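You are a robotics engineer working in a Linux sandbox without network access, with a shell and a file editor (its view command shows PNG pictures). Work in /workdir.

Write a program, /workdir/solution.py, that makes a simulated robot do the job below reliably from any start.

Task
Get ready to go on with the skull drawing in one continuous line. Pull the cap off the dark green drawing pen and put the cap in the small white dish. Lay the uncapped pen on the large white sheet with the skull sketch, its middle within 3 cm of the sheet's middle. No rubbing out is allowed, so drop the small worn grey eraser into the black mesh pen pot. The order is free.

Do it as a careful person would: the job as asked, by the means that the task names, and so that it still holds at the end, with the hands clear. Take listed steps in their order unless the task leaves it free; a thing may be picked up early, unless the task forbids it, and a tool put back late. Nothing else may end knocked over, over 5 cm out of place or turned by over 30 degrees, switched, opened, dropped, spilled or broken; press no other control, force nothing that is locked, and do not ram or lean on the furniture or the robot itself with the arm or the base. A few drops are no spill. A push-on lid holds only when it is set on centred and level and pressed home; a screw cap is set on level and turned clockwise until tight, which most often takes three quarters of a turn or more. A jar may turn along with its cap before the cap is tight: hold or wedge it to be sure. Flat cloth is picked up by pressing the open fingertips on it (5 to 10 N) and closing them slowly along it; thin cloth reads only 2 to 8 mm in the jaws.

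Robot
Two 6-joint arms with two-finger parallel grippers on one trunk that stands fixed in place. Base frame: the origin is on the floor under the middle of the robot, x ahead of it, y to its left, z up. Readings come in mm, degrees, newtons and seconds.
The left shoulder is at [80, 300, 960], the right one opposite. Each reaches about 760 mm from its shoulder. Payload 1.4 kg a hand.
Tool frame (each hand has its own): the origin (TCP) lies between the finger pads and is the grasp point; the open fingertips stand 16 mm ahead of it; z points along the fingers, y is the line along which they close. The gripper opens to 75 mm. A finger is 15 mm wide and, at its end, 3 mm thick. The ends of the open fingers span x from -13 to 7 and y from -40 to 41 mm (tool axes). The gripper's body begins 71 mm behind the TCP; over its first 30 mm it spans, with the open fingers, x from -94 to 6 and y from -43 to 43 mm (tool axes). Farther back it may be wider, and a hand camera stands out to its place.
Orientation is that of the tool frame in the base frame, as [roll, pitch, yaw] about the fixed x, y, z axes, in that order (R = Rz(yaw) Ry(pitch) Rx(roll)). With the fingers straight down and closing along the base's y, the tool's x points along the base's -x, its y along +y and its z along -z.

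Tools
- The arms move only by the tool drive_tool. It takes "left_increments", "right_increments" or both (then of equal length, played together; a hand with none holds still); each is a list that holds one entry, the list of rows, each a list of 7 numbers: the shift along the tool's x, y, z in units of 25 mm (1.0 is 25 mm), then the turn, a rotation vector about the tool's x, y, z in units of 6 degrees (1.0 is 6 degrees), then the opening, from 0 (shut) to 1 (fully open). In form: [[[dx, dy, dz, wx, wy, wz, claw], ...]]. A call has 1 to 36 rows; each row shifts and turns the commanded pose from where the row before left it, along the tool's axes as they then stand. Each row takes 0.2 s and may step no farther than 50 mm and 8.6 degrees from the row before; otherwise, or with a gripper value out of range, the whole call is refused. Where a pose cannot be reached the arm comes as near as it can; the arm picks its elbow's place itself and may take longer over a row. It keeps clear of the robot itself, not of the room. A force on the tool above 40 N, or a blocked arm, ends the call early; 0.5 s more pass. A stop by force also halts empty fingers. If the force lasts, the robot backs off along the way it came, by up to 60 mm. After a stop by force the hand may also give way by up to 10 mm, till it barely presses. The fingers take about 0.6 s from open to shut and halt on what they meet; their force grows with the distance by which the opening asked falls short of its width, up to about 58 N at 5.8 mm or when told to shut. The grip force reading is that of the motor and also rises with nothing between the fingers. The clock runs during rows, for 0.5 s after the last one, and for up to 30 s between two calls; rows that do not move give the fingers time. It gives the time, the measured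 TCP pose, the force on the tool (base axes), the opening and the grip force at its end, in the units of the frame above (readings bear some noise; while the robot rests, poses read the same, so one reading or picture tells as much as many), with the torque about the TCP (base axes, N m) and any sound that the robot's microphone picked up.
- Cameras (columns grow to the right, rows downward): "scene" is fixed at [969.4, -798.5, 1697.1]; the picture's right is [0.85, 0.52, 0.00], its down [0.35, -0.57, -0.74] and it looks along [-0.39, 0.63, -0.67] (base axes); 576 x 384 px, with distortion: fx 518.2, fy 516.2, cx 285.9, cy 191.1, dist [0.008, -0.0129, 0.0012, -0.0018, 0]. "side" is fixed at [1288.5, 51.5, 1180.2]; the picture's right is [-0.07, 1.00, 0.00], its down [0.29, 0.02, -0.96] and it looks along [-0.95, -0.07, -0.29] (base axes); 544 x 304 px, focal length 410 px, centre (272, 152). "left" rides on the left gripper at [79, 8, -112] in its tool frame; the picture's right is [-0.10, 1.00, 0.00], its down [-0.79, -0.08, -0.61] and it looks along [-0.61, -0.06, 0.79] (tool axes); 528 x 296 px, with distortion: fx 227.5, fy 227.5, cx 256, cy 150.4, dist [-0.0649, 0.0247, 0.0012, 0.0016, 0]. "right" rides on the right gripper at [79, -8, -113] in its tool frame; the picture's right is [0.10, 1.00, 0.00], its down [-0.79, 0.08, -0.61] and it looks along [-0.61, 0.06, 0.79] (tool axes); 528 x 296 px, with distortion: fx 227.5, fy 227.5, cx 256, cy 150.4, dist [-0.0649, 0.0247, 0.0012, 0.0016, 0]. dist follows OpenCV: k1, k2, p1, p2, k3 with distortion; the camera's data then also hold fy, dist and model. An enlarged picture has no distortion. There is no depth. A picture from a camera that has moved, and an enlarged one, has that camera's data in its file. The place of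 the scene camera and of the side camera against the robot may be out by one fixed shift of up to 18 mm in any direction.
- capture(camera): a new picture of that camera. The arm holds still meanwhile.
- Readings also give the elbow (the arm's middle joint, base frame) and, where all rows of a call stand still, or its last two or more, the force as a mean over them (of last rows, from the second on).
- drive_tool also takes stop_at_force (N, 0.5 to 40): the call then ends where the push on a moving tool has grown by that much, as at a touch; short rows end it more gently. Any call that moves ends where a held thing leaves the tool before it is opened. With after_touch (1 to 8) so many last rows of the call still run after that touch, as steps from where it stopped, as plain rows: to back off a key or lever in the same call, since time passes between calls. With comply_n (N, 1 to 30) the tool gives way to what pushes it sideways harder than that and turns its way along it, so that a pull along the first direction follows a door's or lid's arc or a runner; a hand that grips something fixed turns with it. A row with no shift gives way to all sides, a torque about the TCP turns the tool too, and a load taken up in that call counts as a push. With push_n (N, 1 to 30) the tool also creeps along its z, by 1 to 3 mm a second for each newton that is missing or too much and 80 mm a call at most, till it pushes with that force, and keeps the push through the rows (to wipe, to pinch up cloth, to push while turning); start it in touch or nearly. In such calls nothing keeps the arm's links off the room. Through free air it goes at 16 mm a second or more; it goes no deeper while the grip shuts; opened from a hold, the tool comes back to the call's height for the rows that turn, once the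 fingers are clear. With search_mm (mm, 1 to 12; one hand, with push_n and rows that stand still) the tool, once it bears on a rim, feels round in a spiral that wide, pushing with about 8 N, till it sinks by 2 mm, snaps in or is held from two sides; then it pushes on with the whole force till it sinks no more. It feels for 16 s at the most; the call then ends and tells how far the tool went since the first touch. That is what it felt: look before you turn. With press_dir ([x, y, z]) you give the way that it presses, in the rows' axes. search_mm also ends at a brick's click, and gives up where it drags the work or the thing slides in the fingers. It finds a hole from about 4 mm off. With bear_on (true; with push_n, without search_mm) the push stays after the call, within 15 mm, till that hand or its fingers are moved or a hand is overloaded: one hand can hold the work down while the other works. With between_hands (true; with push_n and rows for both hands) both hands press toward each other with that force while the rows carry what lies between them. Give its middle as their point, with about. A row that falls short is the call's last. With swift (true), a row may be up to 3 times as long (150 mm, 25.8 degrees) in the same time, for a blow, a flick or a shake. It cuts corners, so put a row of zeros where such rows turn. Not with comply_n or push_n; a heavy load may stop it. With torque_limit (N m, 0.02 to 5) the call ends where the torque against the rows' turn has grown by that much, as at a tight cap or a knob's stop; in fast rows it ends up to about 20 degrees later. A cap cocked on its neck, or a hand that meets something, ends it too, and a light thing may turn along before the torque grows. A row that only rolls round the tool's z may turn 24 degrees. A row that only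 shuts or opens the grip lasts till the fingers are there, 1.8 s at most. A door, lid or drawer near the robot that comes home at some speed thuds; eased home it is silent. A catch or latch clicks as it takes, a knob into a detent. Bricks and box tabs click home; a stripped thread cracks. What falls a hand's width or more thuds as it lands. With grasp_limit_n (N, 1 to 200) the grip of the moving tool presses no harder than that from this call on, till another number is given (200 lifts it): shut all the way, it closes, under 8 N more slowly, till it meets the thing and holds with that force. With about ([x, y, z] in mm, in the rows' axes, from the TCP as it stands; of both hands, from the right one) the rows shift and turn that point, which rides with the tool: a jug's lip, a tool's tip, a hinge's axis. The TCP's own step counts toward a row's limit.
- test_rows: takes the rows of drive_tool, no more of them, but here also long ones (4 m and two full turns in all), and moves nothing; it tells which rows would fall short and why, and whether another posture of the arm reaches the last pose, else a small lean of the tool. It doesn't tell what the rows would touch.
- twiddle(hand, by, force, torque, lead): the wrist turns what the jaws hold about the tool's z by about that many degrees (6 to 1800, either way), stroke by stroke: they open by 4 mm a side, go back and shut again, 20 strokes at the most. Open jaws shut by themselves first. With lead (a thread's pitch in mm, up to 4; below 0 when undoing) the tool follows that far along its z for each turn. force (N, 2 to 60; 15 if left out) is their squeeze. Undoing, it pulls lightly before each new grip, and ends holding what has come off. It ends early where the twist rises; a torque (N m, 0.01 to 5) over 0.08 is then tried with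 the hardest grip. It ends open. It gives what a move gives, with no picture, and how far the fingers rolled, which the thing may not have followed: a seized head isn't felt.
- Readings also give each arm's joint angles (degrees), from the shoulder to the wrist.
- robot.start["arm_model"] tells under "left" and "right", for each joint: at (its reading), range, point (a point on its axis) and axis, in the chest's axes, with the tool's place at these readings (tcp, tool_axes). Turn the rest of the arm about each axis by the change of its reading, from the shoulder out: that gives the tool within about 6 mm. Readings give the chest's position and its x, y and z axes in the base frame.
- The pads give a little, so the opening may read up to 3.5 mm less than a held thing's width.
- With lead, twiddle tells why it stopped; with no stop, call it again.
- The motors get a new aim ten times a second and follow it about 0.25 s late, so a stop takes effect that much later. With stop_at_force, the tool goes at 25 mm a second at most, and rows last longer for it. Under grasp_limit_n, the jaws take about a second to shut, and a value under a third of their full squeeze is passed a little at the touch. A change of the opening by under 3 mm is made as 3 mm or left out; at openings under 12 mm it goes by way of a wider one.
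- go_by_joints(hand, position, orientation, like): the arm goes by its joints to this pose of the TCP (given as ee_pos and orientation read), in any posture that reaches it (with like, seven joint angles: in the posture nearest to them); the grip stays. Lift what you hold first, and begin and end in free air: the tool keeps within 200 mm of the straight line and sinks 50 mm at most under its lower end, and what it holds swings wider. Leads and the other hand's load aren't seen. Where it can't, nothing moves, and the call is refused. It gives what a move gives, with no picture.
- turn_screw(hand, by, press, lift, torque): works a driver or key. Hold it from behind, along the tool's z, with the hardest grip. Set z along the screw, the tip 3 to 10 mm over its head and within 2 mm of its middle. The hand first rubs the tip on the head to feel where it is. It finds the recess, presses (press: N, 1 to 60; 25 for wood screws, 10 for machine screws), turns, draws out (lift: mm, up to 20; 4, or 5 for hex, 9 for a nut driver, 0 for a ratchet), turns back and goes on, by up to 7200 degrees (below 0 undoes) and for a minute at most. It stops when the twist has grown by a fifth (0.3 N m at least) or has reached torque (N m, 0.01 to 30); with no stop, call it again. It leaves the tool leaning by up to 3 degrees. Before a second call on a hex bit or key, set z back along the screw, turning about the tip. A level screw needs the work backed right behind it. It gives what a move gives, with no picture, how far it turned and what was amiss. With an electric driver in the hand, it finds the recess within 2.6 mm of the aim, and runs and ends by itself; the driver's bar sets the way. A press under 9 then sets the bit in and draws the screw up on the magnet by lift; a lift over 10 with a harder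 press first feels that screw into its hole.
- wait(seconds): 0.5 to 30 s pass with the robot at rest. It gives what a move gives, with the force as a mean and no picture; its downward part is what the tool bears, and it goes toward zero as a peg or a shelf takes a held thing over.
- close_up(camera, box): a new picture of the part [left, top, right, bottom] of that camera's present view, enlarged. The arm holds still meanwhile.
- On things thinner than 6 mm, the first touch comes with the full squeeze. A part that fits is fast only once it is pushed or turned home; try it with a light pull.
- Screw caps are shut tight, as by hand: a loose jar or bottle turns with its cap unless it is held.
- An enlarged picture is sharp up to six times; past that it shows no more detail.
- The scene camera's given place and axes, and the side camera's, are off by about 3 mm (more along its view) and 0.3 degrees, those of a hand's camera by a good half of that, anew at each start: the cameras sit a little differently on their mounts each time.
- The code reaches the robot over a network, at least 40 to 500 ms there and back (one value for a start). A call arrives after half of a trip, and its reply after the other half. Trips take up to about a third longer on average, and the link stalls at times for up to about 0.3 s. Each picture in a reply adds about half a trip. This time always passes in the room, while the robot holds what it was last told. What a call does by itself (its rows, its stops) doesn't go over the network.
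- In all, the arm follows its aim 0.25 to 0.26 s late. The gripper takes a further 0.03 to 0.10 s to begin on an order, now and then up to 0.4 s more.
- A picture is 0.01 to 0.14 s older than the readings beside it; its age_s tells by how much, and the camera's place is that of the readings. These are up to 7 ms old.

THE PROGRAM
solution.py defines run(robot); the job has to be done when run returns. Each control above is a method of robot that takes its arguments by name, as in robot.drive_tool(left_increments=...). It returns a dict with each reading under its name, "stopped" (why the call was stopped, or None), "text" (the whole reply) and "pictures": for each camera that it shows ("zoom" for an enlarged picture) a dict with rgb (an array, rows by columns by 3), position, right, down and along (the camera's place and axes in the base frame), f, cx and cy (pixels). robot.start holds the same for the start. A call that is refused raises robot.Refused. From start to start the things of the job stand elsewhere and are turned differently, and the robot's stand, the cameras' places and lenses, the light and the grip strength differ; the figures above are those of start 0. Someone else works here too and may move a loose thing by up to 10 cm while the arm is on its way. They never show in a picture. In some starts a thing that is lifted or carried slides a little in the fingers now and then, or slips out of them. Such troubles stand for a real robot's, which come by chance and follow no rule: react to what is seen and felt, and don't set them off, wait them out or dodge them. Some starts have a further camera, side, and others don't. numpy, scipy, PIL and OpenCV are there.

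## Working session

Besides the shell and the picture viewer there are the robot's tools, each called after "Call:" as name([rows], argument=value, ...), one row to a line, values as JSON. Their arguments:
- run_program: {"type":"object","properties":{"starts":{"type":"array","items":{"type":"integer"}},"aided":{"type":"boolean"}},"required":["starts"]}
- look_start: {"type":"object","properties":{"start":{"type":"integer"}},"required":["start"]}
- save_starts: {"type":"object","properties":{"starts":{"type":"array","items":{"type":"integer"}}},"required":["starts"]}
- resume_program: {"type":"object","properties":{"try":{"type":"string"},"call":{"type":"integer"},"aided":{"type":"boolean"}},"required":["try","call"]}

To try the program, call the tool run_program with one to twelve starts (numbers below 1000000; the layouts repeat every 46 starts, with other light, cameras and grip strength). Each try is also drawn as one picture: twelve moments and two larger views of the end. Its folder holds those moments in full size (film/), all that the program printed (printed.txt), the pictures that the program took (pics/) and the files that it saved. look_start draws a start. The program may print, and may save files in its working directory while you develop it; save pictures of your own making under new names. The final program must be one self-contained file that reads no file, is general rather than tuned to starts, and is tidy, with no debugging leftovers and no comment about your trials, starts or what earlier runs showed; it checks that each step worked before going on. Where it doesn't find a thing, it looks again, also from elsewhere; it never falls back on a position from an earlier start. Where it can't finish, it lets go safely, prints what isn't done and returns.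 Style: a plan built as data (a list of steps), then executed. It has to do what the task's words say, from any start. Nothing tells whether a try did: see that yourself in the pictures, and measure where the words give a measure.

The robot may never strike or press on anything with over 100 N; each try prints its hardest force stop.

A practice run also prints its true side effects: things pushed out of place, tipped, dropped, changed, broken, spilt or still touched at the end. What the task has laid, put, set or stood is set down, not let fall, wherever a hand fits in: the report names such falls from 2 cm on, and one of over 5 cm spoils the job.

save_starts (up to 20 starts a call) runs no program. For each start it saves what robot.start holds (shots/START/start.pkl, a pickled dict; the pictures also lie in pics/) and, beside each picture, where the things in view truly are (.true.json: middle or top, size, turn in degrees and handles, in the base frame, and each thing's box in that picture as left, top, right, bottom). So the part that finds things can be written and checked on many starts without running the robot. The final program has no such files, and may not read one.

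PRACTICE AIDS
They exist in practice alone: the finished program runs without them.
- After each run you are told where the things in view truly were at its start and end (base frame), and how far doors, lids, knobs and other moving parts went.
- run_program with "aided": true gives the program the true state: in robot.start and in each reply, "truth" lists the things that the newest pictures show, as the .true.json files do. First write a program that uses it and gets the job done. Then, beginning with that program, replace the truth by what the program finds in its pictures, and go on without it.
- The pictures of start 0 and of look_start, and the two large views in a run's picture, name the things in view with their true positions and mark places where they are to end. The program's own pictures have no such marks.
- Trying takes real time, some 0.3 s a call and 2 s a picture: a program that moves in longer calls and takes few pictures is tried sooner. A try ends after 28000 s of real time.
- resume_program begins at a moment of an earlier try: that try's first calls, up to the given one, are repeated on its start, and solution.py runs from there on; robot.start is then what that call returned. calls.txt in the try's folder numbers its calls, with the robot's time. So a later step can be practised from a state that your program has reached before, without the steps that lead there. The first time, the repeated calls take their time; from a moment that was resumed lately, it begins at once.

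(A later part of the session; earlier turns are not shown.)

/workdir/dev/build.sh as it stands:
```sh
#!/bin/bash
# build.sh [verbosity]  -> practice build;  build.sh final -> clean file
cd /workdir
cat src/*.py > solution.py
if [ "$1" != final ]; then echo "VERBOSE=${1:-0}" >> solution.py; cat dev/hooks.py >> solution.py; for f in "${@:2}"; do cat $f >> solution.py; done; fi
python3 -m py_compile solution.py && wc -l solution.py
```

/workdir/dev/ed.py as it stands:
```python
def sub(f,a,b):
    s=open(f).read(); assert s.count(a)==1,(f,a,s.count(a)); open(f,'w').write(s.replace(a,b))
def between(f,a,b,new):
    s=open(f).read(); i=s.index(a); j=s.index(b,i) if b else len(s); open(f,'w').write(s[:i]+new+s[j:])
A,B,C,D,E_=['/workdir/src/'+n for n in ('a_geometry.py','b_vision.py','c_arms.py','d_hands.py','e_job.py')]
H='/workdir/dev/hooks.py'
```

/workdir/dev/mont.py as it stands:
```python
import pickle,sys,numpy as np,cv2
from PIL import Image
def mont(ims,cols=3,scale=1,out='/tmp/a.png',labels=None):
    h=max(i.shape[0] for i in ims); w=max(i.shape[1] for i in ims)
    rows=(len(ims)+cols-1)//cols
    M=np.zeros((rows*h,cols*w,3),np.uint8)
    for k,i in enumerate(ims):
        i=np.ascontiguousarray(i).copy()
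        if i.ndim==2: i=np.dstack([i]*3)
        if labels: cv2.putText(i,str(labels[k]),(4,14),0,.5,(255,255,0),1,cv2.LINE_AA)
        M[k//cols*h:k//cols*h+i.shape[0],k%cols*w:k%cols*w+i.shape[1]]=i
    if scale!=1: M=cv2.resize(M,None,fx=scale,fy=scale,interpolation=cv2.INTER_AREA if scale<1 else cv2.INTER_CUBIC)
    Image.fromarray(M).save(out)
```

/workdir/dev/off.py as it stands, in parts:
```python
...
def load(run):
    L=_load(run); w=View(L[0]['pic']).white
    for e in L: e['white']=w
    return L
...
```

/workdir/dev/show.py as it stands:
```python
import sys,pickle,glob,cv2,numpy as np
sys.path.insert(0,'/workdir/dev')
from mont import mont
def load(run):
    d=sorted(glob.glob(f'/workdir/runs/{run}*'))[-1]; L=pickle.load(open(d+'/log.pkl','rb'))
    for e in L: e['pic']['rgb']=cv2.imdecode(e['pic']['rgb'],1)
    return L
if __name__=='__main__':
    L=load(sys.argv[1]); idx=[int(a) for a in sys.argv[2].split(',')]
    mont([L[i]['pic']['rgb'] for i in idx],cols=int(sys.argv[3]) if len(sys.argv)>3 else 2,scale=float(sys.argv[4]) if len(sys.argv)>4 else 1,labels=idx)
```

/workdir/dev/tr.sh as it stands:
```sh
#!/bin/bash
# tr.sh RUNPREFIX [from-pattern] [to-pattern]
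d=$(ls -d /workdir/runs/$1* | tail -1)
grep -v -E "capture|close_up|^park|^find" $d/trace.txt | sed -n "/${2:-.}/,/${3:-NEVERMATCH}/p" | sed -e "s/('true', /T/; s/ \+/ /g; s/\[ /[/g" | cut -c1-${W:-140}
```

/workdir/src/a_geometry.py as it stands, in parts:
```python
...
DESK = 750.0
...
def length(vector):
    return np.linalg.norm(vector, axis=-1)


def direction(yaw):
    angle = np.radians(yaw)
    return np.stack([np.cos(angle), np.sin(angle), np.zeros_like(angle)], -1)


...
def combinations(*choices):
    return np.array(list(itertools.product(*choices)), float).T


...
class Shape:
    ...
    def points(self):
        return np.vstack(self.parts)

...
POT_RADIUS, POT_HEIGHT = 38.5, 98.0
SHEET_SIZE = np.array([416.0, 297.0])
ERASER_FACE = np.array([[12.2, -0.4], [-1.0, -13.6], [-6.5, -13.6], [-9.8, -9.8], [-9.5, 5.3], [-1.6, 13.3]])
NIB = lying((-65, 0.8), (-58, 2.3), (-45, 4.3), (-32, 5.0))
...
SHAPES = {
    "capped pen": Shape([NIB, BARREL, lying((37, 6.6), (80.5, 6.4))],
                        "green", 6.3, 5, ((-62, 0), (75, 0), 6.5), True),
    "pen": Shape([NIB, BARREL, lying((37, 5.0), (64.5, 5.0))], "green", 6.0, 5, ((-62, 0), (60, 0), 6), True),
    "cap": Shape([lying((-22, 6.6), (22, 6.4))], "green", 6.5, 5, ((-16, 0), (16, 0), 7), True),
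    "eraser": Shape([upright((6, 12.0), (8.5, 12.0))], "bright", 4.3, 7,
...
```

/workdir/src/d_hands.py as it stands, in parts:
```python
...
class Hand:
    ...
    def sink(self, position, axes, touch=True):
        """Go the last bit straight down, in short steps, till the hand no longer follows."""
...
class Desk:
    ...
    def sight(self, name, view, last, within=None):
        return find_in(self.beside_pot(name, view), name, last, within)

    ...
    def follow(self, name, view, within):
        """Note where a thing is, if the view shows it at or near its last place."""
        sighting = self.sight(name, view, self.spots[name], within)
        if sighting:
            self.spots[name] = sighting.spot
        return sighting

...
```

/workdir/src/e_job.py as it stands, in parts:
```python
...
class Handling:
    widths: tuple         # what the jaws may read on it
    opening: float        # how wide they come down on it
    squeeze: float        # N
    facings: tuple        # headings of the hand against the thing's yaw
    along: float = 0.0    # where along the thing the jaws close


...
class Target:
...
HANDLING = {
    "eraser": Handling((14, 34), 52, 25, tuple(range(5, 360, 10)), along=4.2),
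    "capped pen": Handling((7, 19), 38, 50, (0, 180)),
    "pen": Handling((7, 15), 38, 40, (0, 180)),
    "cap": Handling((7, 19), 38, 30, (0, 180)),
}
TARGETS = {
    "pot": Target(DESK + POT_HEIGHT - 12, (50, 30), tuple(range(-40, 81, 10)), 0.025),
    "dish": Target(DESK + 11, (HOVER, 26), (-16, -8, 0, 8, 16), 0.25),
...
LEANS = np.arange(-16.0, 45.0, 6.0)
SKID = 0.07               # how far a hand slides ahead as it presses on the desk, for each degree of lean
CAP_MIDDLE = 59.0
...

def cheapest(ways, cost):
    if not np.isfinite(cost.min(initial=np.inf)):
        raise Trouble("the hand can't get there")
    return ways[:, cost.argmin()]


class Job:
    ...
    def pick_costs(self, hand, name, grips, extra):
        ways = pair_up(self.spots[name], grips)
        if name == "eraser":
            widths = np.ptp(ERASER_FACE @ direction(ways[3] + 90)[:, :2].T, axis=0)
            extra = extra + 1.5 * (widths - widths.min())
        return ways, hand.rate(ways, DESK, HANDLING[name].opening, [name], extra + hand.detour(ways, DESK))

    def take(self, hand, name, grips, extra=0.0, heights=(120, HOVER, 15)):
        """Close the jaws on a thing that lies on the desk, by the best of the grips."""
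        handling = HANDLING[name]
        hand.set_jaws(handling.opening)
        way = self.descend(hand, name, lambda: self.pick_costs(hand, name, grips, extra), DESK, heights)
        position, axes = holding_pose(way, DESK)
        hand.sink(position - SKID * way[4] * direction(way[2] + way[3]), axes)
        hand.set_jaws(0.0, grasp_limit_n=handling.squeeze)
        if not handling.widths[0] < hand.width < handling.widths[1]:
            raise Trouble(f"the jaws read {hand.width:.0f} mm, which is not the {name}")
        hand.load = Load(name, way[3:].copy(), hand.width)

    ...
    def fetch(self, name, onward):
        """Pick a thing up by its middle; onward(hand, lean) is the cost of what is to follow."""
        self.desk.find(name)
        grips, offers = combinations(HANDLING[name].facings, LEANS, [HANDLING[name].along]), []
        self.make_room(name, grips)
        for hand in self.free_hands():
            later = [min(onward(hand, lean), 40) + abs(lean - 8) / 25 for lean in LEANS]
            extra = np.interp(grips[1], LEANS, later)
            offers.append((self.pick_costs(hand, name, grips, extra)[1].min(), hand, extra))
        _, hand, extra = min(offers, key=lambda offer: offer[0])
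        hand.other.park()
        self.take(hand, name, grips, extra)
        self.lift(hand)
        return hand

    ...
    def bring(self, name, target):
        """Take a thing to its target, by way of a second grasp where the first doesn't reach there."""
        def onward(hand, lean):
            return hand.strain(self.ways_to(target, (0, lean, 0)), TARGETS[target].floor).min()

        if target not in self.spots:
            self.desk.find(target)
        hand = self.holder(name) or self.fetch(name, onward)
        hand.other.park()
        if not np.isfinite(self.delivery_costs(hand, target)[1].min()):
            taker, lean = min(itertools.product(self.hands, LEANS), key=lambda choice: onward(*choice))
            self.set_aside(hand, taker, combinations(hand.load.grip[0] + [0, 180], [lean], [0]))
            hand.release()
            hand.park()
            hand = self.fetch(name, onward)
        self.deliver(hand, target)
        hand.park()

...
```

View /tmp/a.png

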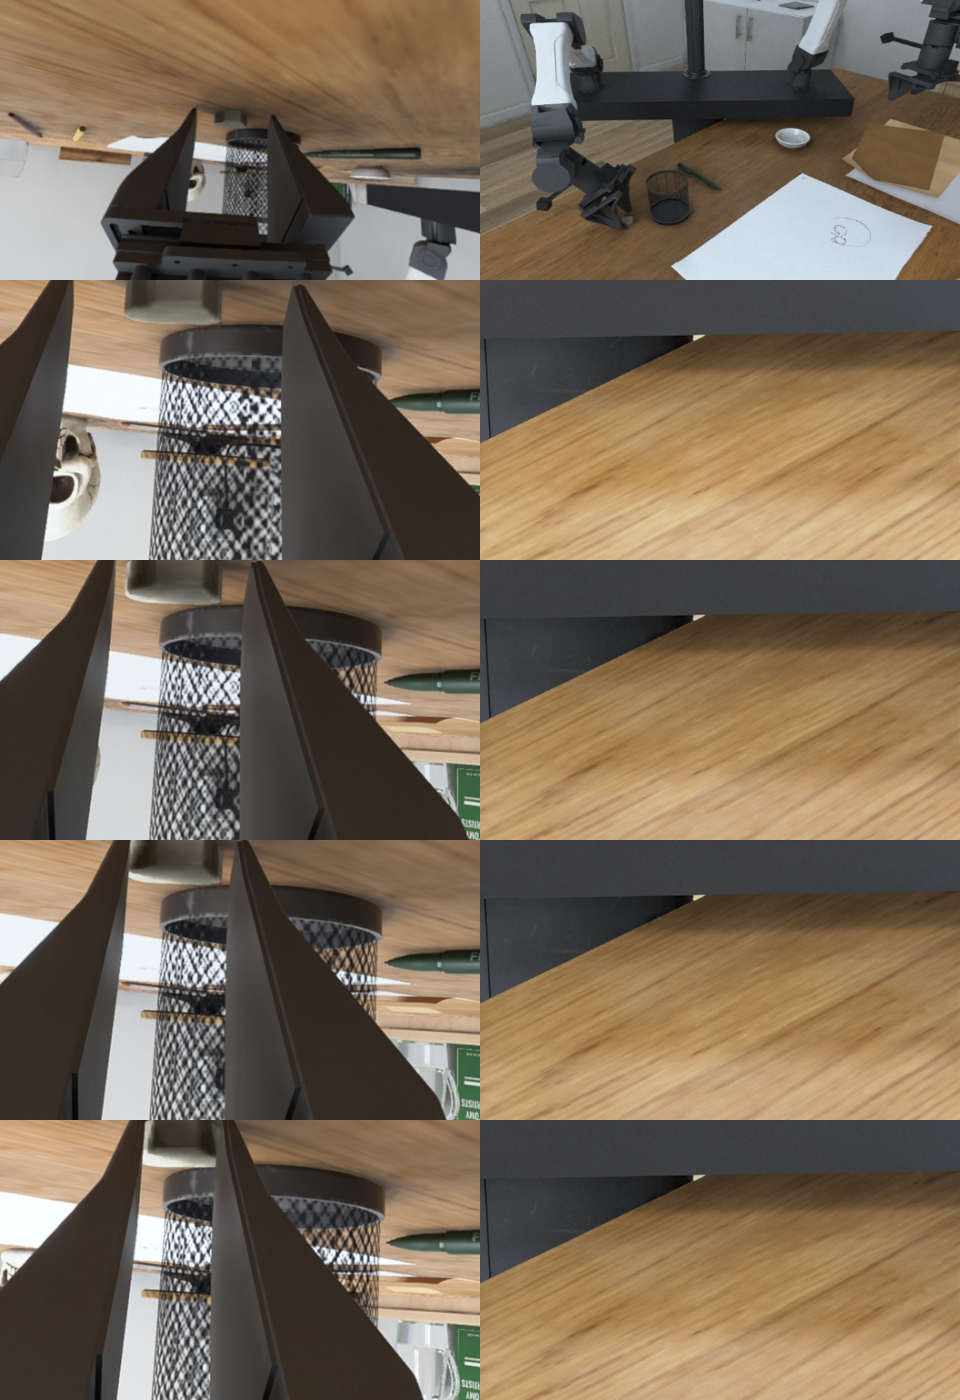

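```bash
cd /workdir && python3 - <<'EOF'
exec(open('dev/ed.py').read())
sub(A,"ERASER_FACE = np.array([[12.2, -0.4], [-1.0, -13.6], [-6.5, -13.6], [-9.8, -9.8], [-9.5, 5.3], [-1.6, 13.3]])",
 "ERASER_FACE = np.array([[-8.3, 8.9], [10.3, 8.9], [14.2, 5.0], [13.8, 0.0], [3.0, -10.5], [-8.3, -10.5]])")
sub(E_,"tuple(range(5, 360, 10)), along=4.2)","tuple(range(0, 360, 10)))")
sub(E_,"    along: float = 0.0    # where along the thing the jaws close\n","")
sub(E_,"LEANS, [HANDLING[name].along]), []","LEANS, [0]), []")
sub(E_,"SKID = 0.07               # how far a hand slides ahead as it presses on the desk, for each degree of lean",
       "SKID = 0.07               # how far a hand slides outward as it presses on the desk, for each degree of lean")
sub(E_,"combinations(hand.load.grip[0] + [0, 180], [lean], [0]))","combinations((0, 180), [lean], [0]))")
sub(E_,'''def cheapest(ways, cost):''','''def eraser_grips(facings):
    """For each facing, the eraser's width in the jaws, and how far beyond its middle both of them bear on it."""
    ahead, across = (ERASER_FACE @ direction(facings + angle)[:, :2].T for angle in (0, 90))
    met = np.array([np.where(side > side.max(0) - 2, ahead, np.nan) for side in (across, -across)])
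    return np.ptp(across, axis=0), (np.nanmin(met, 1).max(0) + np.nanmax(met, 1).min(0)) / 2


def cheapest(ways, cost):''')
sub(E_,'''            widths = np.ptp(ERASER_FACE @ direction(ways[3] + 90)[:, :2].T, axis=0)
''','''            widths, beyond = eraser_grips(ways[3])
            ways[:2] += beyond * direction(ways[2] + ways[3])[:, :2].T
''')
sub(E_,'''        hand.sink(position - SKID * way[4] * direction(way[2] + way[3]), axes)
''','''        outward = (position - hand.linkage.points[0]) * [1, 1, 0]
        hand.sink(position - SKID * way[4] * outward / length(outward), axes)
''')
EOF
python3 - <<'EOF'
exec(open('/workdir/dev/off.py').read())
f=np.arange(0,180,10.); print(np.c_[f,np.array(eraser_grips(f)).T].T)
EOF
W=150 dev/tr.sh 025_start143 "STEP pull" "call 71" | grep -v "see \(dish\|pot\|sheet\)"; W=150 dev/tr.sh 025_start195 "STEP drop" "check drop.*True" | grep -v "see \(dish\|capped\|sheet\)"
```

```text
[[  0.    10.    20.    30.    40.    50.    60.    70.    80.    90.   100.   110.   120.   130.   140.   150.   160.   170.  ]
 [ 19.4   21.07  22.09  22.45  22.12  22.65  23.59  23.81  23.31  22.5   24.85  26.44  27.24  27.2   26.82  26.1   24.59  22.34]
 [ -2.65  -6.63  -2.76  -2.69  -0.64   1.48   5.23   5.52   7.32   2.5   -5.65  -3.59  -3.86  -2.71  -1.28  -1.27  -1.21  -6.69]]
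== STEP pull the cap off the pen
 see capped pen pic 22 [417.1 13.8 -137.8] 0.78/1.00 T[411.0, 12.0, 756.0])
 see capped pen pic 23 [417.1 13.8 -138.1] 0.83/1.00 T[411.0, 12.0, 756.0])
take right capped pen
 44 47.4 r n1 [302. -479.7 946.5] lean 0.2 roll 0.2 lag [-2. -0.3 3.5] F [4.2, -2.1, 1.3] w 37.6 0.0 
 45 51.0 r n14 [324. -72.1 885.5] lean 41.6 roll -0.0 lag [-1.3 1.1 0.7] F [4.1, 3.0, 0.4] w 37.6 0.1 
 cal r True [3.1 -0.6 2.1] s [3.1 10.4 -20.5]
 see capped pen pic 24 [419.7 15.2 -138.1] 0.85/1.00 T[411.0, 12.0, 756.0])
 48 54.4 r n9 [362.3 -34.7 807.3] lean 41.6 roll -0.3 lag [2.1 3. 0.3] F [-2.3, -2.3, 2.1] w 37.6 0.0 
 cal r True [0.3 -1.9 0.4] s [2.9 10. -20.1]
 see capped pen pic 26 [418.1 13.7 -138.4] 0.82/1.00 T[411.0, 12.0, 756.0])
 50 56.4 r n3 [367.6 -30.9 785.1] lean 43.1 roll -0.2 lag [-1.7 -0.6 -3.4] F [0.7, -0.3, 3.4] w 37.6 0.0 
 cal r True [0.2 -0.2 0. ] s [2.9 10. -20.3]
 see capped pen pic 27 None T[411.0, 12.0, 756.0])
 see capped pen pic 28 [429. 23.3 -137.1] 0.60/0.65 T[411.0, 12.0, 756.0])
 53 58.6 r n3 [365.8 -33.6 804.4] lean 42.5 roll -0.2 lag [2.1 2.6 6.8] F [0.2, -0.3, -2.5] w 37.6 0.2 
 54 59.8 r n3 [337.7 -60. 886.1] lean 42.4 roll -0.1 lag [-1.8 -3. 0.2] F [2.7, 2.9, -2.7] w 37.6 0.0 
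 cal r True [-1. 2.1 0.2] s [2.9 9.8 -20.3]
 see capped pen pic 29 [414.1 9.3 -137.9] 0.86/0.81 T[411.0, 12.0, 756.0])
 57 61.7 r n1 [321.5 -73.7 885.9] lean 42.2 roll -0.2 lag [-1.7 -2.1 0.3] F [3.1, 3.6, 0.4] w 37.6 0.0 
 cal r True [-0.1 0.4 0.2] s [3. 9.8 -20.7]
 see capped pen pic 31 [419.2 14.1 -137.6] 0.84/1.00 T[411.0, 12.0, 756.0])
 60 65.1 r n9 [360.4 -38.3 806.5] lean 41.3 roll 0.1 lag [4.1 1.8 0.9] F [-2.9, -0.9, 1.5] w 37.6 0.0 
 cal r True [-0.3 -1.8 -0. ] s [3. 9.5 -20.7]
 see capped pen pic 33 [418.4 13.7 -138.2] 0.83/1.00 T[411.0, 12.0, 756.0])
 62 67.0 r n3 [367.4 -33.2 783.2] lean 42.3 roll 0.1 lag [1.1 0.4 -1.3] F [-3.0, -2.1, 4.1] w 37.6 0.0 
 cal r True [0.1 -0.1 0.3] s [2.9 9.6 -20.9]
 see capped pen pic 34 None T[411.0, 12.0, 756.0])
 see capped pen pic 35 [432.9 25.8 -136.6] 0.54/0.66 T[411.0, 12.0, 756.0])
 65 69.3 r n3 [365.4 -34.6 804.8] lean 41.7 roll 0.1 lag [2.2 1.5 6.4] F [0.8, 2.2, -4.4] w 37.6 0.0 
 66 70.5 r n3 [339.7 -58. 882.8] lean 41.6 roll -0.0 lag [1. -3.3 3.5] F [0.2, 1.3, -2.0] w 37.6 0.1 
 cal r True [-0. 1. -0.3] s [2.9 9.3 -20.8]
 see capped pen pic 36 [413.7 8.8 -137.6] 0.85/0.89 T[411.0, 12.0, 756.0])
 69 72.3 r n1 [322.2 -73.8 884.5] lean 41.9 roll 0.1 lag [-2.3 -2.9 1.8] F [3.1, 4.2, -0.1] w 37.6 0.0 
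 cal r True [0.4 0. 0.3] s [2.9 9.4 -20.9]
 see capped pen pic 38 [419.5 14.1 -138.2] 0.84/1.00 T[411.0, 12.0, 756.0])
!! call 71 take the capped pen doesn't stay put
== STEP pull the cap off the pen
 see capped pen pic 40 [419.4 13.5 -138.2] 0.79/1.00 T[411.0, 12.0, 756.0])
 see capped pen pic 41 [418.3 12.5 -138.2] 0.83/1.00 T[411.0, 12.0, 756.0])
take right capped pen
 75 78.2 r n1 [299. -477.7 948.8] lean 0.2 roll -0.1 lag [1. -2.3 1.2] F [-3.0, 2.5, -1.1] w 37.6 0.0 
 76 81.7 r n14 [325.6 -72.6 883.7] lean 41.5 roll -0.1 lag [-1.9 0.5 2.5] F [4.3, 3.4, 1.5] w 37.6 0.0 
 cal r True [0.3 -0.5 -0.1] s [2.9 9.4 -21.1]
 see capped pen pic 42 [418.9 14. -137.9] 0.84/1.00 T[411.0, 12.0, 756.0])
 79 85.2 r n9 [362. -36.1 808.3] lean 42.0 roll -0.1 lag [1.8 2.7 1.6] F [-3.6, -3.6, 2.9] w 37.6 0.0 
 cal r True [0.4 -1.9 -0.1] s [2.9 9.2 -21.1]
 see capped pen pic 44 [418.4 13.3 -138.1] 0.83/1.00 T[411.0, 12.0, 756.0])
 81 87.1 r n3 [366.6 -33.7 783.6] lean 42.3 roll 0.0 lag [-0.3 1.5 -0.8] F [-1.0, -1.0, 2.1] w 37.6 0.1 
 cal r True [-0.3 -0.2 -0.2] s [2.9 9.3 -21.3]
 see capped pen pic 45 None T[411.0, 12.0, 756.0])
 see capped pen pic 46 [429. 22.2 -137.4] 0.59/0.64 T[411.0, 12.0, 756.0])
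 84 88.9 r n1 [372.2 -28.9 779.7] lean 42.3 roll 0.2 lag [1.1 1.7 -0.3] F [-4.5, -2.7, 2.3] w 37.6 0.1 
 85 89.9 r n2 [372. -28.6 767.7] lean 41.7 roll -0.0 lag [2.8 1.5 -3.9] F [-6.1, -4.3, 8.4] w 37.6 0.0 
 86 90.7 r n1 [372.1 -28.7 767.4] lean 41.7 roll -0.0 lag [2.6 1.5 -8.7] F [-9.9, -5.7, 13.5] w 37.6 0.0 
 87 91.8 r n1 [376.1 -26.4 767.5] lean 42.5 roll -0.3 lag [-1.4 -0.9 -8.7] F [-5.3, -4.1, 7.1] w 13.7 53.2 {'grasp_limit_n': 50} 
 88 93.2 r n4 [374.5 -28.3 801.8] lean 41.5 roll -0.3 lag [1.7 2. 7.1] F [-0.7, 0.1, -3.2] w 13.7 52.5 
set_aside right left
 89 95.2 r n6 [401.2 -8.6 807.2] lean 42.2 roll -0.2 lag [0. -1.3 -0.9] F [-4.1, -2.2, 1.7] w 13.7 53.3 
 cal r True [-1.3 2. -0.1] s [2.8 9.3 -21.3]
 91 97.1 r n3 [402.5 -9.5 782.9] lean 42.0 roll -0.2 lag [-1.3 -1.8 -3.6] F [-0.2, 1.1, 2.5] w 13.7 53.2 
 92 98.1 r n2 [401.7 -9.7 767.7] lean 42.0 roll -0.2 lag [-1.9 -2.1 -7. ] F [-1.0, -0.7, 4.7] w 13.7 53.5 
 93 98.9 r n1 [401.7 -9.6 767.5] lean 42.1 roll -0.1 lag [-2. -2.3 -11.8] F [-1.6, -3.0, 8.5] w 13.7 52.8 
take left capped pen
 94 100.1 l n1 [306.8 483.2 947.4] lean 0.3 roll 0.3 lag [-0.8 -1.5 2. ] F [1.9, 1.3, 0.2] w 38.0 0.0 
 95 105.1 l n22 [433.1 113.3 858.8] lean 36.5 roll -0.2 lag [0.1 -4.5 -2.1] F [0.5, 0.0, 1.3] w 38.0 0.0 
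 cal l True [2.9 6.1 -0.3] s [2.5 9.5 -21.2]
 see capped pen pic 48 [415.5 44.3 254.7] 0.85/0.67 T[411.0, 49.0, 758.0])
 98 107.0 l n1 [429. 95.8 859. ] lean 36.4 roll 0.1 lag [-0.2 -2.7 -2.2] F [-0.7, 0.3, 1.5] w 38.0 0.0 
 cal l True [0. 0.6 0. ] s [2.4 9.5 -21.2]
 see capped pen pic 50 [416.2 46.1 255. ] 0.83/0.66 T[411.0, 49.0, 758.0])
 101 109.5 l n5 [425.5 68.5 810.6] lean 37.3 roll 0.9 lag [-3.7 -1.1 -6.1] F [1.2, 0.6, 1.9] w 38.0 0.1 
 cal l True [0.1 1.8 0.3] s [2.2 9.5 -21.1]
 see capped pen pic 52 [415.8 45.5 255.2] 0.85/0.76 T[412.0, 49.0, 758.0])
 103 111.4 l n3 [421.6 69.5 780.1] lean 37.0 roll -0.1 lag [-3.6 -1.1 -4.4] F [-0.4, 0.1, 2.7] w 38.0 0.1 
 cal l True [0.8 0.1 0.2] s [2.2 9.6 -20.9]
 see capped pen pic 53 [416.2 44. 255.7] 0.88/0.70 T[412.0, 49.0, 758.0])
 105 113.0 l n2 [422. 69. 765.4] lean 37.1 roll -0.1 lag [-3. 0.3 -5.2] F [1.8, -0.6, 2.3] w 38.0 0.0 
 106 113.8 l n1 [422.5 69.5 764.9] lean 37.1 roll -0.1 lag [-3.5 -0.1 -9.7] F [-5.4, 2.6, 5.6] w 38.0 0.0 
 107 114.8 l n1 [423.2 69.1 765. ] lean 37.2 roll 0.1 lag [-4.2 0.3 -9.8] F [-1.9, 2.9, 5.0] w 10.6 52.9 {'grasp_limit_n': 50} 
pull_apart right left
 108 116.5 l n5 [420.4 69.9 799. ] lean 37.4 roll -0.4 lag [2.8 -0.8 6. ] F [0.5, 0.7, -2.5] w 10.6 53.0 
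 108 116.5 r n5 [400.4 -8.7 801.4] lean 42.4 roll 0.1 lag [3. 0.8 6.6] F [1.5, 1.8, -2.4] w 13.7 53.0 
 109 117.7 l n3 [422. 70. 805.5] lean 38.1 roll 0.2 lag [4.1 9.7 2.5] F [0.1, -4.5, 0.2] w 10.6 52.8 
 109 117.7 r n3 [400.6 -11.3 808.6] lean 43.1 roll -0.7 lag [-0.1 -7.3 3.1] F [4.4, 5.2, -2.5] w 13.7 52.6 
 110 118.9 l n3 [424.4 70.1 811. ] lean 39.6 roll 1.4 lag [3.9 20.3 -2.9] F [4.1, -6.1, -1.0] w 10.6 52.7 
 110 118.9 r n3 [401.8 -14.3 815.9] lean 45.1 roll -0.8 lag [-4.2 -15.1 -4.1] F [3.8, 6.2, -2.4] w 13.3 52.6 
 111 120.2 l n3 [425. 70.9 815.1] lean 39.6 roll 1.1 lag [5.2 30.3 -5.4] F [1.0, -7.3, -1.4] w 10.4 52.6 
 111 120.2 r n3 [403.1 -15.2 820.3] lean 45.0 roll -1.3 lag [-8.5 -25. -8.6] F [4.1, 8.9, -3.6] w 13.3 53.0 
 112 121.6 l n3 [425.4 71.4 821.2] lean 39.3 roll 0.4 lag [6.8 40.8 -9.2] F [-6.2, -7.3, 0.4] w 10.4 53.4 
 112 121.6 r n3 [404.1 -16.6 826.1] lean 44.9 roll -1.2 lag [-13.4 -34.3 -14. ] F [3.7, 9.6, -4.0] w 13.3 53.5 
 113 122.8 l n3 [426.6 71.1 826.5] lean 39.5 roll 0.1 lag [7.9 51.9 -12.9] F [-2.0, -10.8, -0.5] w 10.4 53.4 
 113 122.8 r n3 [404.1 -18.8 831.4] lean 44.6 roll -1.3 lag [-18. -42.7 -19. ] F [5.7, 13.2, -3.3] w 13.3 53.5 
 114 124.0 l n3 [428.3 71. 830.7] lean 39.6 roll 0.6 lag [8.2 63.1 -15.5] F [-1.8, -13.6, 0.9] w 10.4 53.1 
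 114 124.0 r n3 [405.9 -20.1 835.4] lean 44.7 roll -1.6 lag [-24.3 -51.9 -22.7] F [4.8, 14.5, -4.5] w 13.3 53.2 
 115 125.2 l n3 [429. 72.1 836.6] lean 39.5 roll 0.4 lag [9.3 73.2 -19.7] F [-5.3, -14.5, -0.1] w 10.4 52.9 
 115 125.2 r n3 [406.1 -20.6 841.2] lean 44.9 roll -1.4 lag [-29.5 -61.9 -28.2] F [7.5, 17.6, -4.3] w 13.3 52.6 
 116 126.4 l n3 [446.5 146.2 825.7] lean 26.6 roll -1.5 lag [-7.1 11.1 -7. ] F [-2.8, 3.6, 1.2] w 10.4 53.1 
 116 126.4 r n3 [380.3 -81.3 813.6] lean 32.5 roll 3.7 lag [-8.3 -11.9 -1.5] F [0.9, -0.3, -2.1] w 11.9 53.4 
 117 128.7 l n8 [442.2 136.3 813. ] lean 36.5 roll 0.3 lag [-1.7 0.7 -4.9] F [0.1, -0.7, 1.4] w 10.4 53.2 
 117 128.7 r n8 [400. -29. 813.] lean 42.4 roll -0.7 lag [-1.5 1.6 -2. ] F [-0.1, 0.0, 1.6] w 11.9 52.9 
== check pull the cap off the pen True
== check lay the pen on the middle of the sheet False
== STEP lay the pen on the middle of the sheet
deliver left sheet
 118 131.7 l n11 [619.4 224.6 800.9] lean 37.0 roll 0.2 lag [3.1 0.5 -3.1] F [-13.3, -0.4, 0.4] w 10.4 53.3 
 120 133.0 l n2 [622.9 223.8 783.7] lean 37.2 roll -0.1 lag [2.4 1.9 -5.3] F [-9.9, 0.9, 2.1] w 10.4 53.0 
 121 134.0 l n2 [626.1 224.6 767.5] lean 37.5 roll 0.1 lag [-1.5 2.5 -7.1] F [-2.2, -0.1, 1.8] w 10.4 53.0 
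 122 134.8 l n1 [627.7 224.5 765.4] lean 38.0 roll 0.5 lag [-3.2 2.6 -10. ] F [-1.0, -0.4, 1.9] w 10.4 52.9 
 123 135.6 l n1 [629.8 224.6 765.1] lean 38.4 roll 0.8 lag [-5.3 2.5 -14.7] F [-0.9, 0.7, 2.5] w 10.4 53.1 
 125 136.9 l n2 [629.2 224.5 766.3] lean 38.2 roll 0.6 lag [-4.5 2.6 -3.3] F [3.9, -1.1, -0.9] w 10.4 53.0 
 126 138.3 l n4 [627.4 225. 766. ] lean 37.6 roll 0.2 lag [-2.7 2.1 -3. ] F [-3.2, 0.5, 0.9] w 22.7 0.0 
 127 140.1 l n5 [624.4 224.2 813.5] lean 36.8 roll -0.4 lag [2.9 0.8 9.1] F [11.5, -0.4, -2.1] w 22.7 0.0 
 128 143.7 l n15 [301.5 480.5 947.3] lean 0.3 roll -0.2 lag [-1.5 -0.4 2.6] F [-0.7, -0.8, -1.3] w 22.7 0.0 
 see pen pic 56 [639.1 207.7 318.7] 0.79/1.00 T[639.0, 206.0, 756.0])
 see pen pic 57 [641.9 204.7 318. ] 0.88/1.00 T[639.0, 206.0, 756.0])
== check lay the pen on the middle of the sheet True
== check put the cap in the dish False
== STEP put the cap in the dish
deliver right dish
 131 147.6 r n13 [332.9 149.4 819.8] lean 42.1 roll 0.3 lag [0. 1.5 -2.6] F [-2.4, -4.2, 0.8] w 11.9 52.8 
 cal r True [2.4 -3.3 -4. ] s [2.2 9.2 -21.4]
 see pen pic 59 [643.5 202.9 318.3] 0.83/1.00 T[639.0, 206.0, 756.0])
 134 149.4 r n2 [336.9 148.5 808.4] lean 42.4 roll -0.4 lag [-3. -1.9 -7.7] F [-2.0, -2.3, 2.8] w 11.9 53.1 
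 cal r True [0.3 -0.2 0.3] s [2.2 9.1 -21.6]
 137 151.2 r n2 [334. 144.5 789.7] lean 41.8 roll 0.0 lag [-3.3 -1.6 -6. ] F [-0.2, -0.3, 2.5] w 11.9 52.7 
 138 152.2 r n2 [334.8 146.6 779.5] lean 42.3 roll -0.4 lag [-4.4 -3.4 -10.2] F [-0.9, -2.6, 3.3] w 11.9 53.4 
 140 153.3 r n1 [334.8 146.6 779.8] lean 42.3 roll -0.4 lag [-4.2 -3.3 -2.3] F [-1.8, -2.2, 1.0] w 11.9 53.5 
 141 155.3 r n4 [335.3 146.8 780.1] lean 42.5 roll -0.4 lag [-4.7 -3.5 -2.6] F [1.8, 1.9, 0.2] w 23.6 0.1 
 142 156.9 r n5 [334.1 143.5 821.7] lean 41.7 roll 0.2 lag [1.2 3.3 10.5] F [-0.7, -0.8, -2.0] w 23.6 0.1 
 143 162.8 r n26 [300.3 -476.3 947.1] lean 0.7 roll 0.4 lag [-0.3 -3.7 2.9] F [1.6, -2.4, -2.1] w 23.6 0.1 
== check put the cap in the dish True
== check take the hands clear True
== check find the things on the desk True
== check drop the eraser into the pot True
== check pull the cap off the pen True
 see pen pic 67 [643.4 202.7 318.3] 0.83/1.00 T[639.0, 206.0, 756.0])
 see pen pic 68 [641.5 203.9 318. ] 0.88/1.00 T[639.0, 206.0, 756.0])
== check lay the pen on the middle of the sheet True
== check put the cap in the dish True
== check take the hands clear True
== STEP drop the eraser into the pot
fetch eraser
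 see eraser pic 9 [592.1 -43.2 176. ] 0.84/1.00 T[585.0, -35.0, 754.0])
 see eraser pic 10 [592.7 -42.1 180. ] 0.86/1.00 T[585.0, -35.0, 754.0])
take left eraser
 14 10.1 l n1 [313.1 477.6 945.6] lean 2.0 roll 1.4 lag [-3.8 0.1 5.1] F [3.4, 2.0, 0.7] w 51.9 0.0 
 15 14.7 l n20 [542.3 7. 888.4] lean 43.6 roll -0.2 lag [0.4 -3.3 -2.4] F [-1.9, 1.6, 0.1] w 51.9 0.0 
 cal l True [10.3 19.5 0. ] s [12.7 11.5 -6.7]
 see eraser pic 11 [592.9 -33.1 177. ] 0.75/1.00 T[585.0, -35.0, 754.0])
 see pot pic 12 [613.6 -150.9 0. ] 0.75/1.00 T[609.0, -152.0, 799.0])
 18 18.0 l n9 [582.2 -26.5 806.2] lean 44.1 roll 0.3 lag [1.1 -3.8 -2.8] F [-7.4, 3.8, 0.0] w 51.9 0.2 
 cal l True [-0.4 2.1 -1.1] s [10.1 12.3 -8.7]
 see eraser pic 13 [592. -33. 177.] 0.64/1.00 T[585.0, -35.0, 754.0])
 20 19.9 l n3 [583.7 -27.1 782.5] lean 43.9 roll 0.1 lag [-0.1 -3.7 -4.3] F [-4.1, 3.3, 0.9] w 51.9 0.1 
 cal l True [-0.4 -0.1 -0.3] s [9.5 12.3 -9.3]
 see eraser pic 14 [595.1 -36. 174. ] 0.52/1.00 T[585.0, -35.0, 754.0])
 22 21.3 l n1 [583.9 -30.1 780.9] lean 44.6 roll -0.1 lag [0.2 -0.8 -5.3] F [-7.8, 3.6, 1.2] w 51.9 0.0 
 23 22.3 l n1 [584.7 -29. 780.8] lean 44.5 roll 0.2 lag [-0.3 1. -5.9] F [-5.8, 2.1, 1.2] w 51.9 0.0 
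 24 23.2 l n2 [584.7 -29.1 768.7] lean 44.0 roll 0.0 lag [-0.9 2.9 -10.7] F [-1.6, 0.2, 1.4] w 51.9 0.0 
 25 24.0 l n1 [584.7 -28.8 767.6] lean 43.9 roll -0.0 lag [-0.9 2.7 -14.6] F [-4.6, 2.0, 4.2] w 51.9 0.2 
 26 26.2 l n1 [586.5 -29.7 768.1] lean 44.6 roll 0.1 lag [-2.8 3.6 -15. ] F [0.8, -0.5, 1.6] w 22.0 27.4 {'grasp_limit_n': 25} 
 27 27.6 l n4 [584.4 -28.7 798.9] lean 44.2 roll -0.2 lag [2.2 -1.1 10. ] F [5.7, -2.6, -3.7] w 21.8 25.8 
deliver left pot
 28 30.4 l n11 [599.8 -138.7 903.6] lean 63.7 roll 0.1 lag [0.5 -3.4 -4.8] F [-9.0, 7.3, -0.4] w 21.8 26.1 
 cal l False [0. 0. 0.] s [9.5 12.3 -9.3]
 see pot pic 16 [611.5 -149.6 0. ] 0.79/0.85 T[609.0, -152.0, 799.0])
 31 32.1 l n3 [603. -145.4 885. ] lean 65.0 roll 0.3 lag [-2.5 -0.4 -10.9] F [8.8, -5.4, 0.7] w 21.8 26.6 
 cal l True [-0.3 0.5 -1.3] s [9.4 12.4 -9.4]
 see pot pic 18 [610.9 -149.4 0. ] 0.81/0.80 T[609.0, -152.0, 799.0])
 34 33.8 l n2 [599.7 -142.4 865.5] lean 64.1 roll 0.0 lag [-2.9 -0.1 -13.4] F [-0.6, 0.5, 2.2] w 21.8 25.7 
 35 34.8 l n2 [598.7 -141.9 850.7] lean 64.4 roll 0.1 lag [-2.3 -0.2 -17.3] F [-3.9, 2.8, 2.7] w 21.8 25.7 
 see pot pic 19 [611.4 -148.8 0. ] 0.82/0.74 T[609.0, -152.0, 799.0])
 37 35.9 l n2 [598.7 -142. 851.8] lean 64.4 roll 0.1 lag [-1.9 -0.4 -3.1] F [1.8, -1.1, -0.9] w 21.8 26.0 
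 38 37.5 l n4 [598.2 -141.2 851.1] lean 64.1 roll -0.0 lag [-1.4 -1.2 -2.4] F [4.0, -3.4, -1.5] w 33.7 0.0 
 39 39.0 l n5 [596.3 -140.5 892. ] lean 63.0 roll -0.1 lag [2. -0.7 11.8] F [9.6, -7.4, -2.5] w 33.7 0.1 
 40 45.0 l n27 [301.7 481.2 948.7] lean 0.5 roll -0.4 lag [-1.7 -1.2 1.3] F [6.6, 3.4, 1.7] w 33.7 0.0 
 see pot pic 20 [605.6 -152. 0. ] 0.74/1.00 T[603.0, -155.0, 799.0])
 see pot pic 21 [605.6 -152.6 0. ] 0.79/1.00 T[603.0, -155.0, 799.0])
== check drop the eraser into the pot True
```

```bash
cd /workdir && python3 - <<'EOF'
exec(open('dev/ed.py').read())
sub(D,'''        """Note where a thing is, if the view shows it at or near its last place."""
        sighting = self.sight(name, view, self.spots[name], within)
        if sighting:
''','''        """Note where a thing is, if the view shows it near its last place; a poor sighting there only confirms it."""
        sighting = self.sight(name, view, self.spots[name], within)
        if sighting and (sighting.match > 0.68 or length(sighting.spot[:2] - self.spots[name][:2]) > 22):
''')
sub(E_,"Target(DESK + POT_HEIGHT - 12, (50, 30),","Target(DESK + POT_HEIGHT - 6, (46, 26),")
EOF
cat runs/02[45]*/trace.txt | grep "see" | grep -v None | python3 -c "
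import sys,re,collections,numpy as np
d=collections.defaultdict(list)
for l in sys.stdin:
    m=re.search(r'see (.*) pic.*\] (\d\.\d\d)/(\d\.\d\d)',l)
    if m: d[m[1]].append(float(m[2]))
for k,v in d.items(): print(k,len(v),np.percentile(v,[0,1,5,10,25,50]).round(2))
"; dev/build.sh 0; awk 'length>120' src/*.py
```

```text
sheet 271 [0.86 0.92 0.94 0.95 0.97 0.97]
dish 333 [0.66 0.77 0.81 0.83 0.85 0.88]
pot 373 [0.56 0.59 0.63 0.66 0.72 0.75]
eraser 224 [0.51 0.52 0.66 0.73 0.78 0.81]
capped pen 335 [0.54 0.62 0.71 0.72 0.75 0.8 ]
pen 124 [0.62 0.7  0.74 0.78 0.82 0.85]
1605 solution.py
```

```bash
cd /workdir && python3 - <<'EOF'
exec(open('dev/ed.py').read())
sub(D,'''        sighting = self.sight(name, view, self.spots[name], within)
        if sighting and (sighting.match > 0.68 or length(sighting.spot[:2] - self.spots[name][:2]) > 22):
''','''        last = self.spots[name]
        sighting = self.sight(name, view, last, within)
        if sighting and (sighting.match > SHAPES[name].match[0] + 0.15 or length(sighting.spot[:2] - last[:2]) > 22):
''')
EOF
dev/build.sh 0; awk 'length>120' src/*.py
```

```text
1606 solution.py
```

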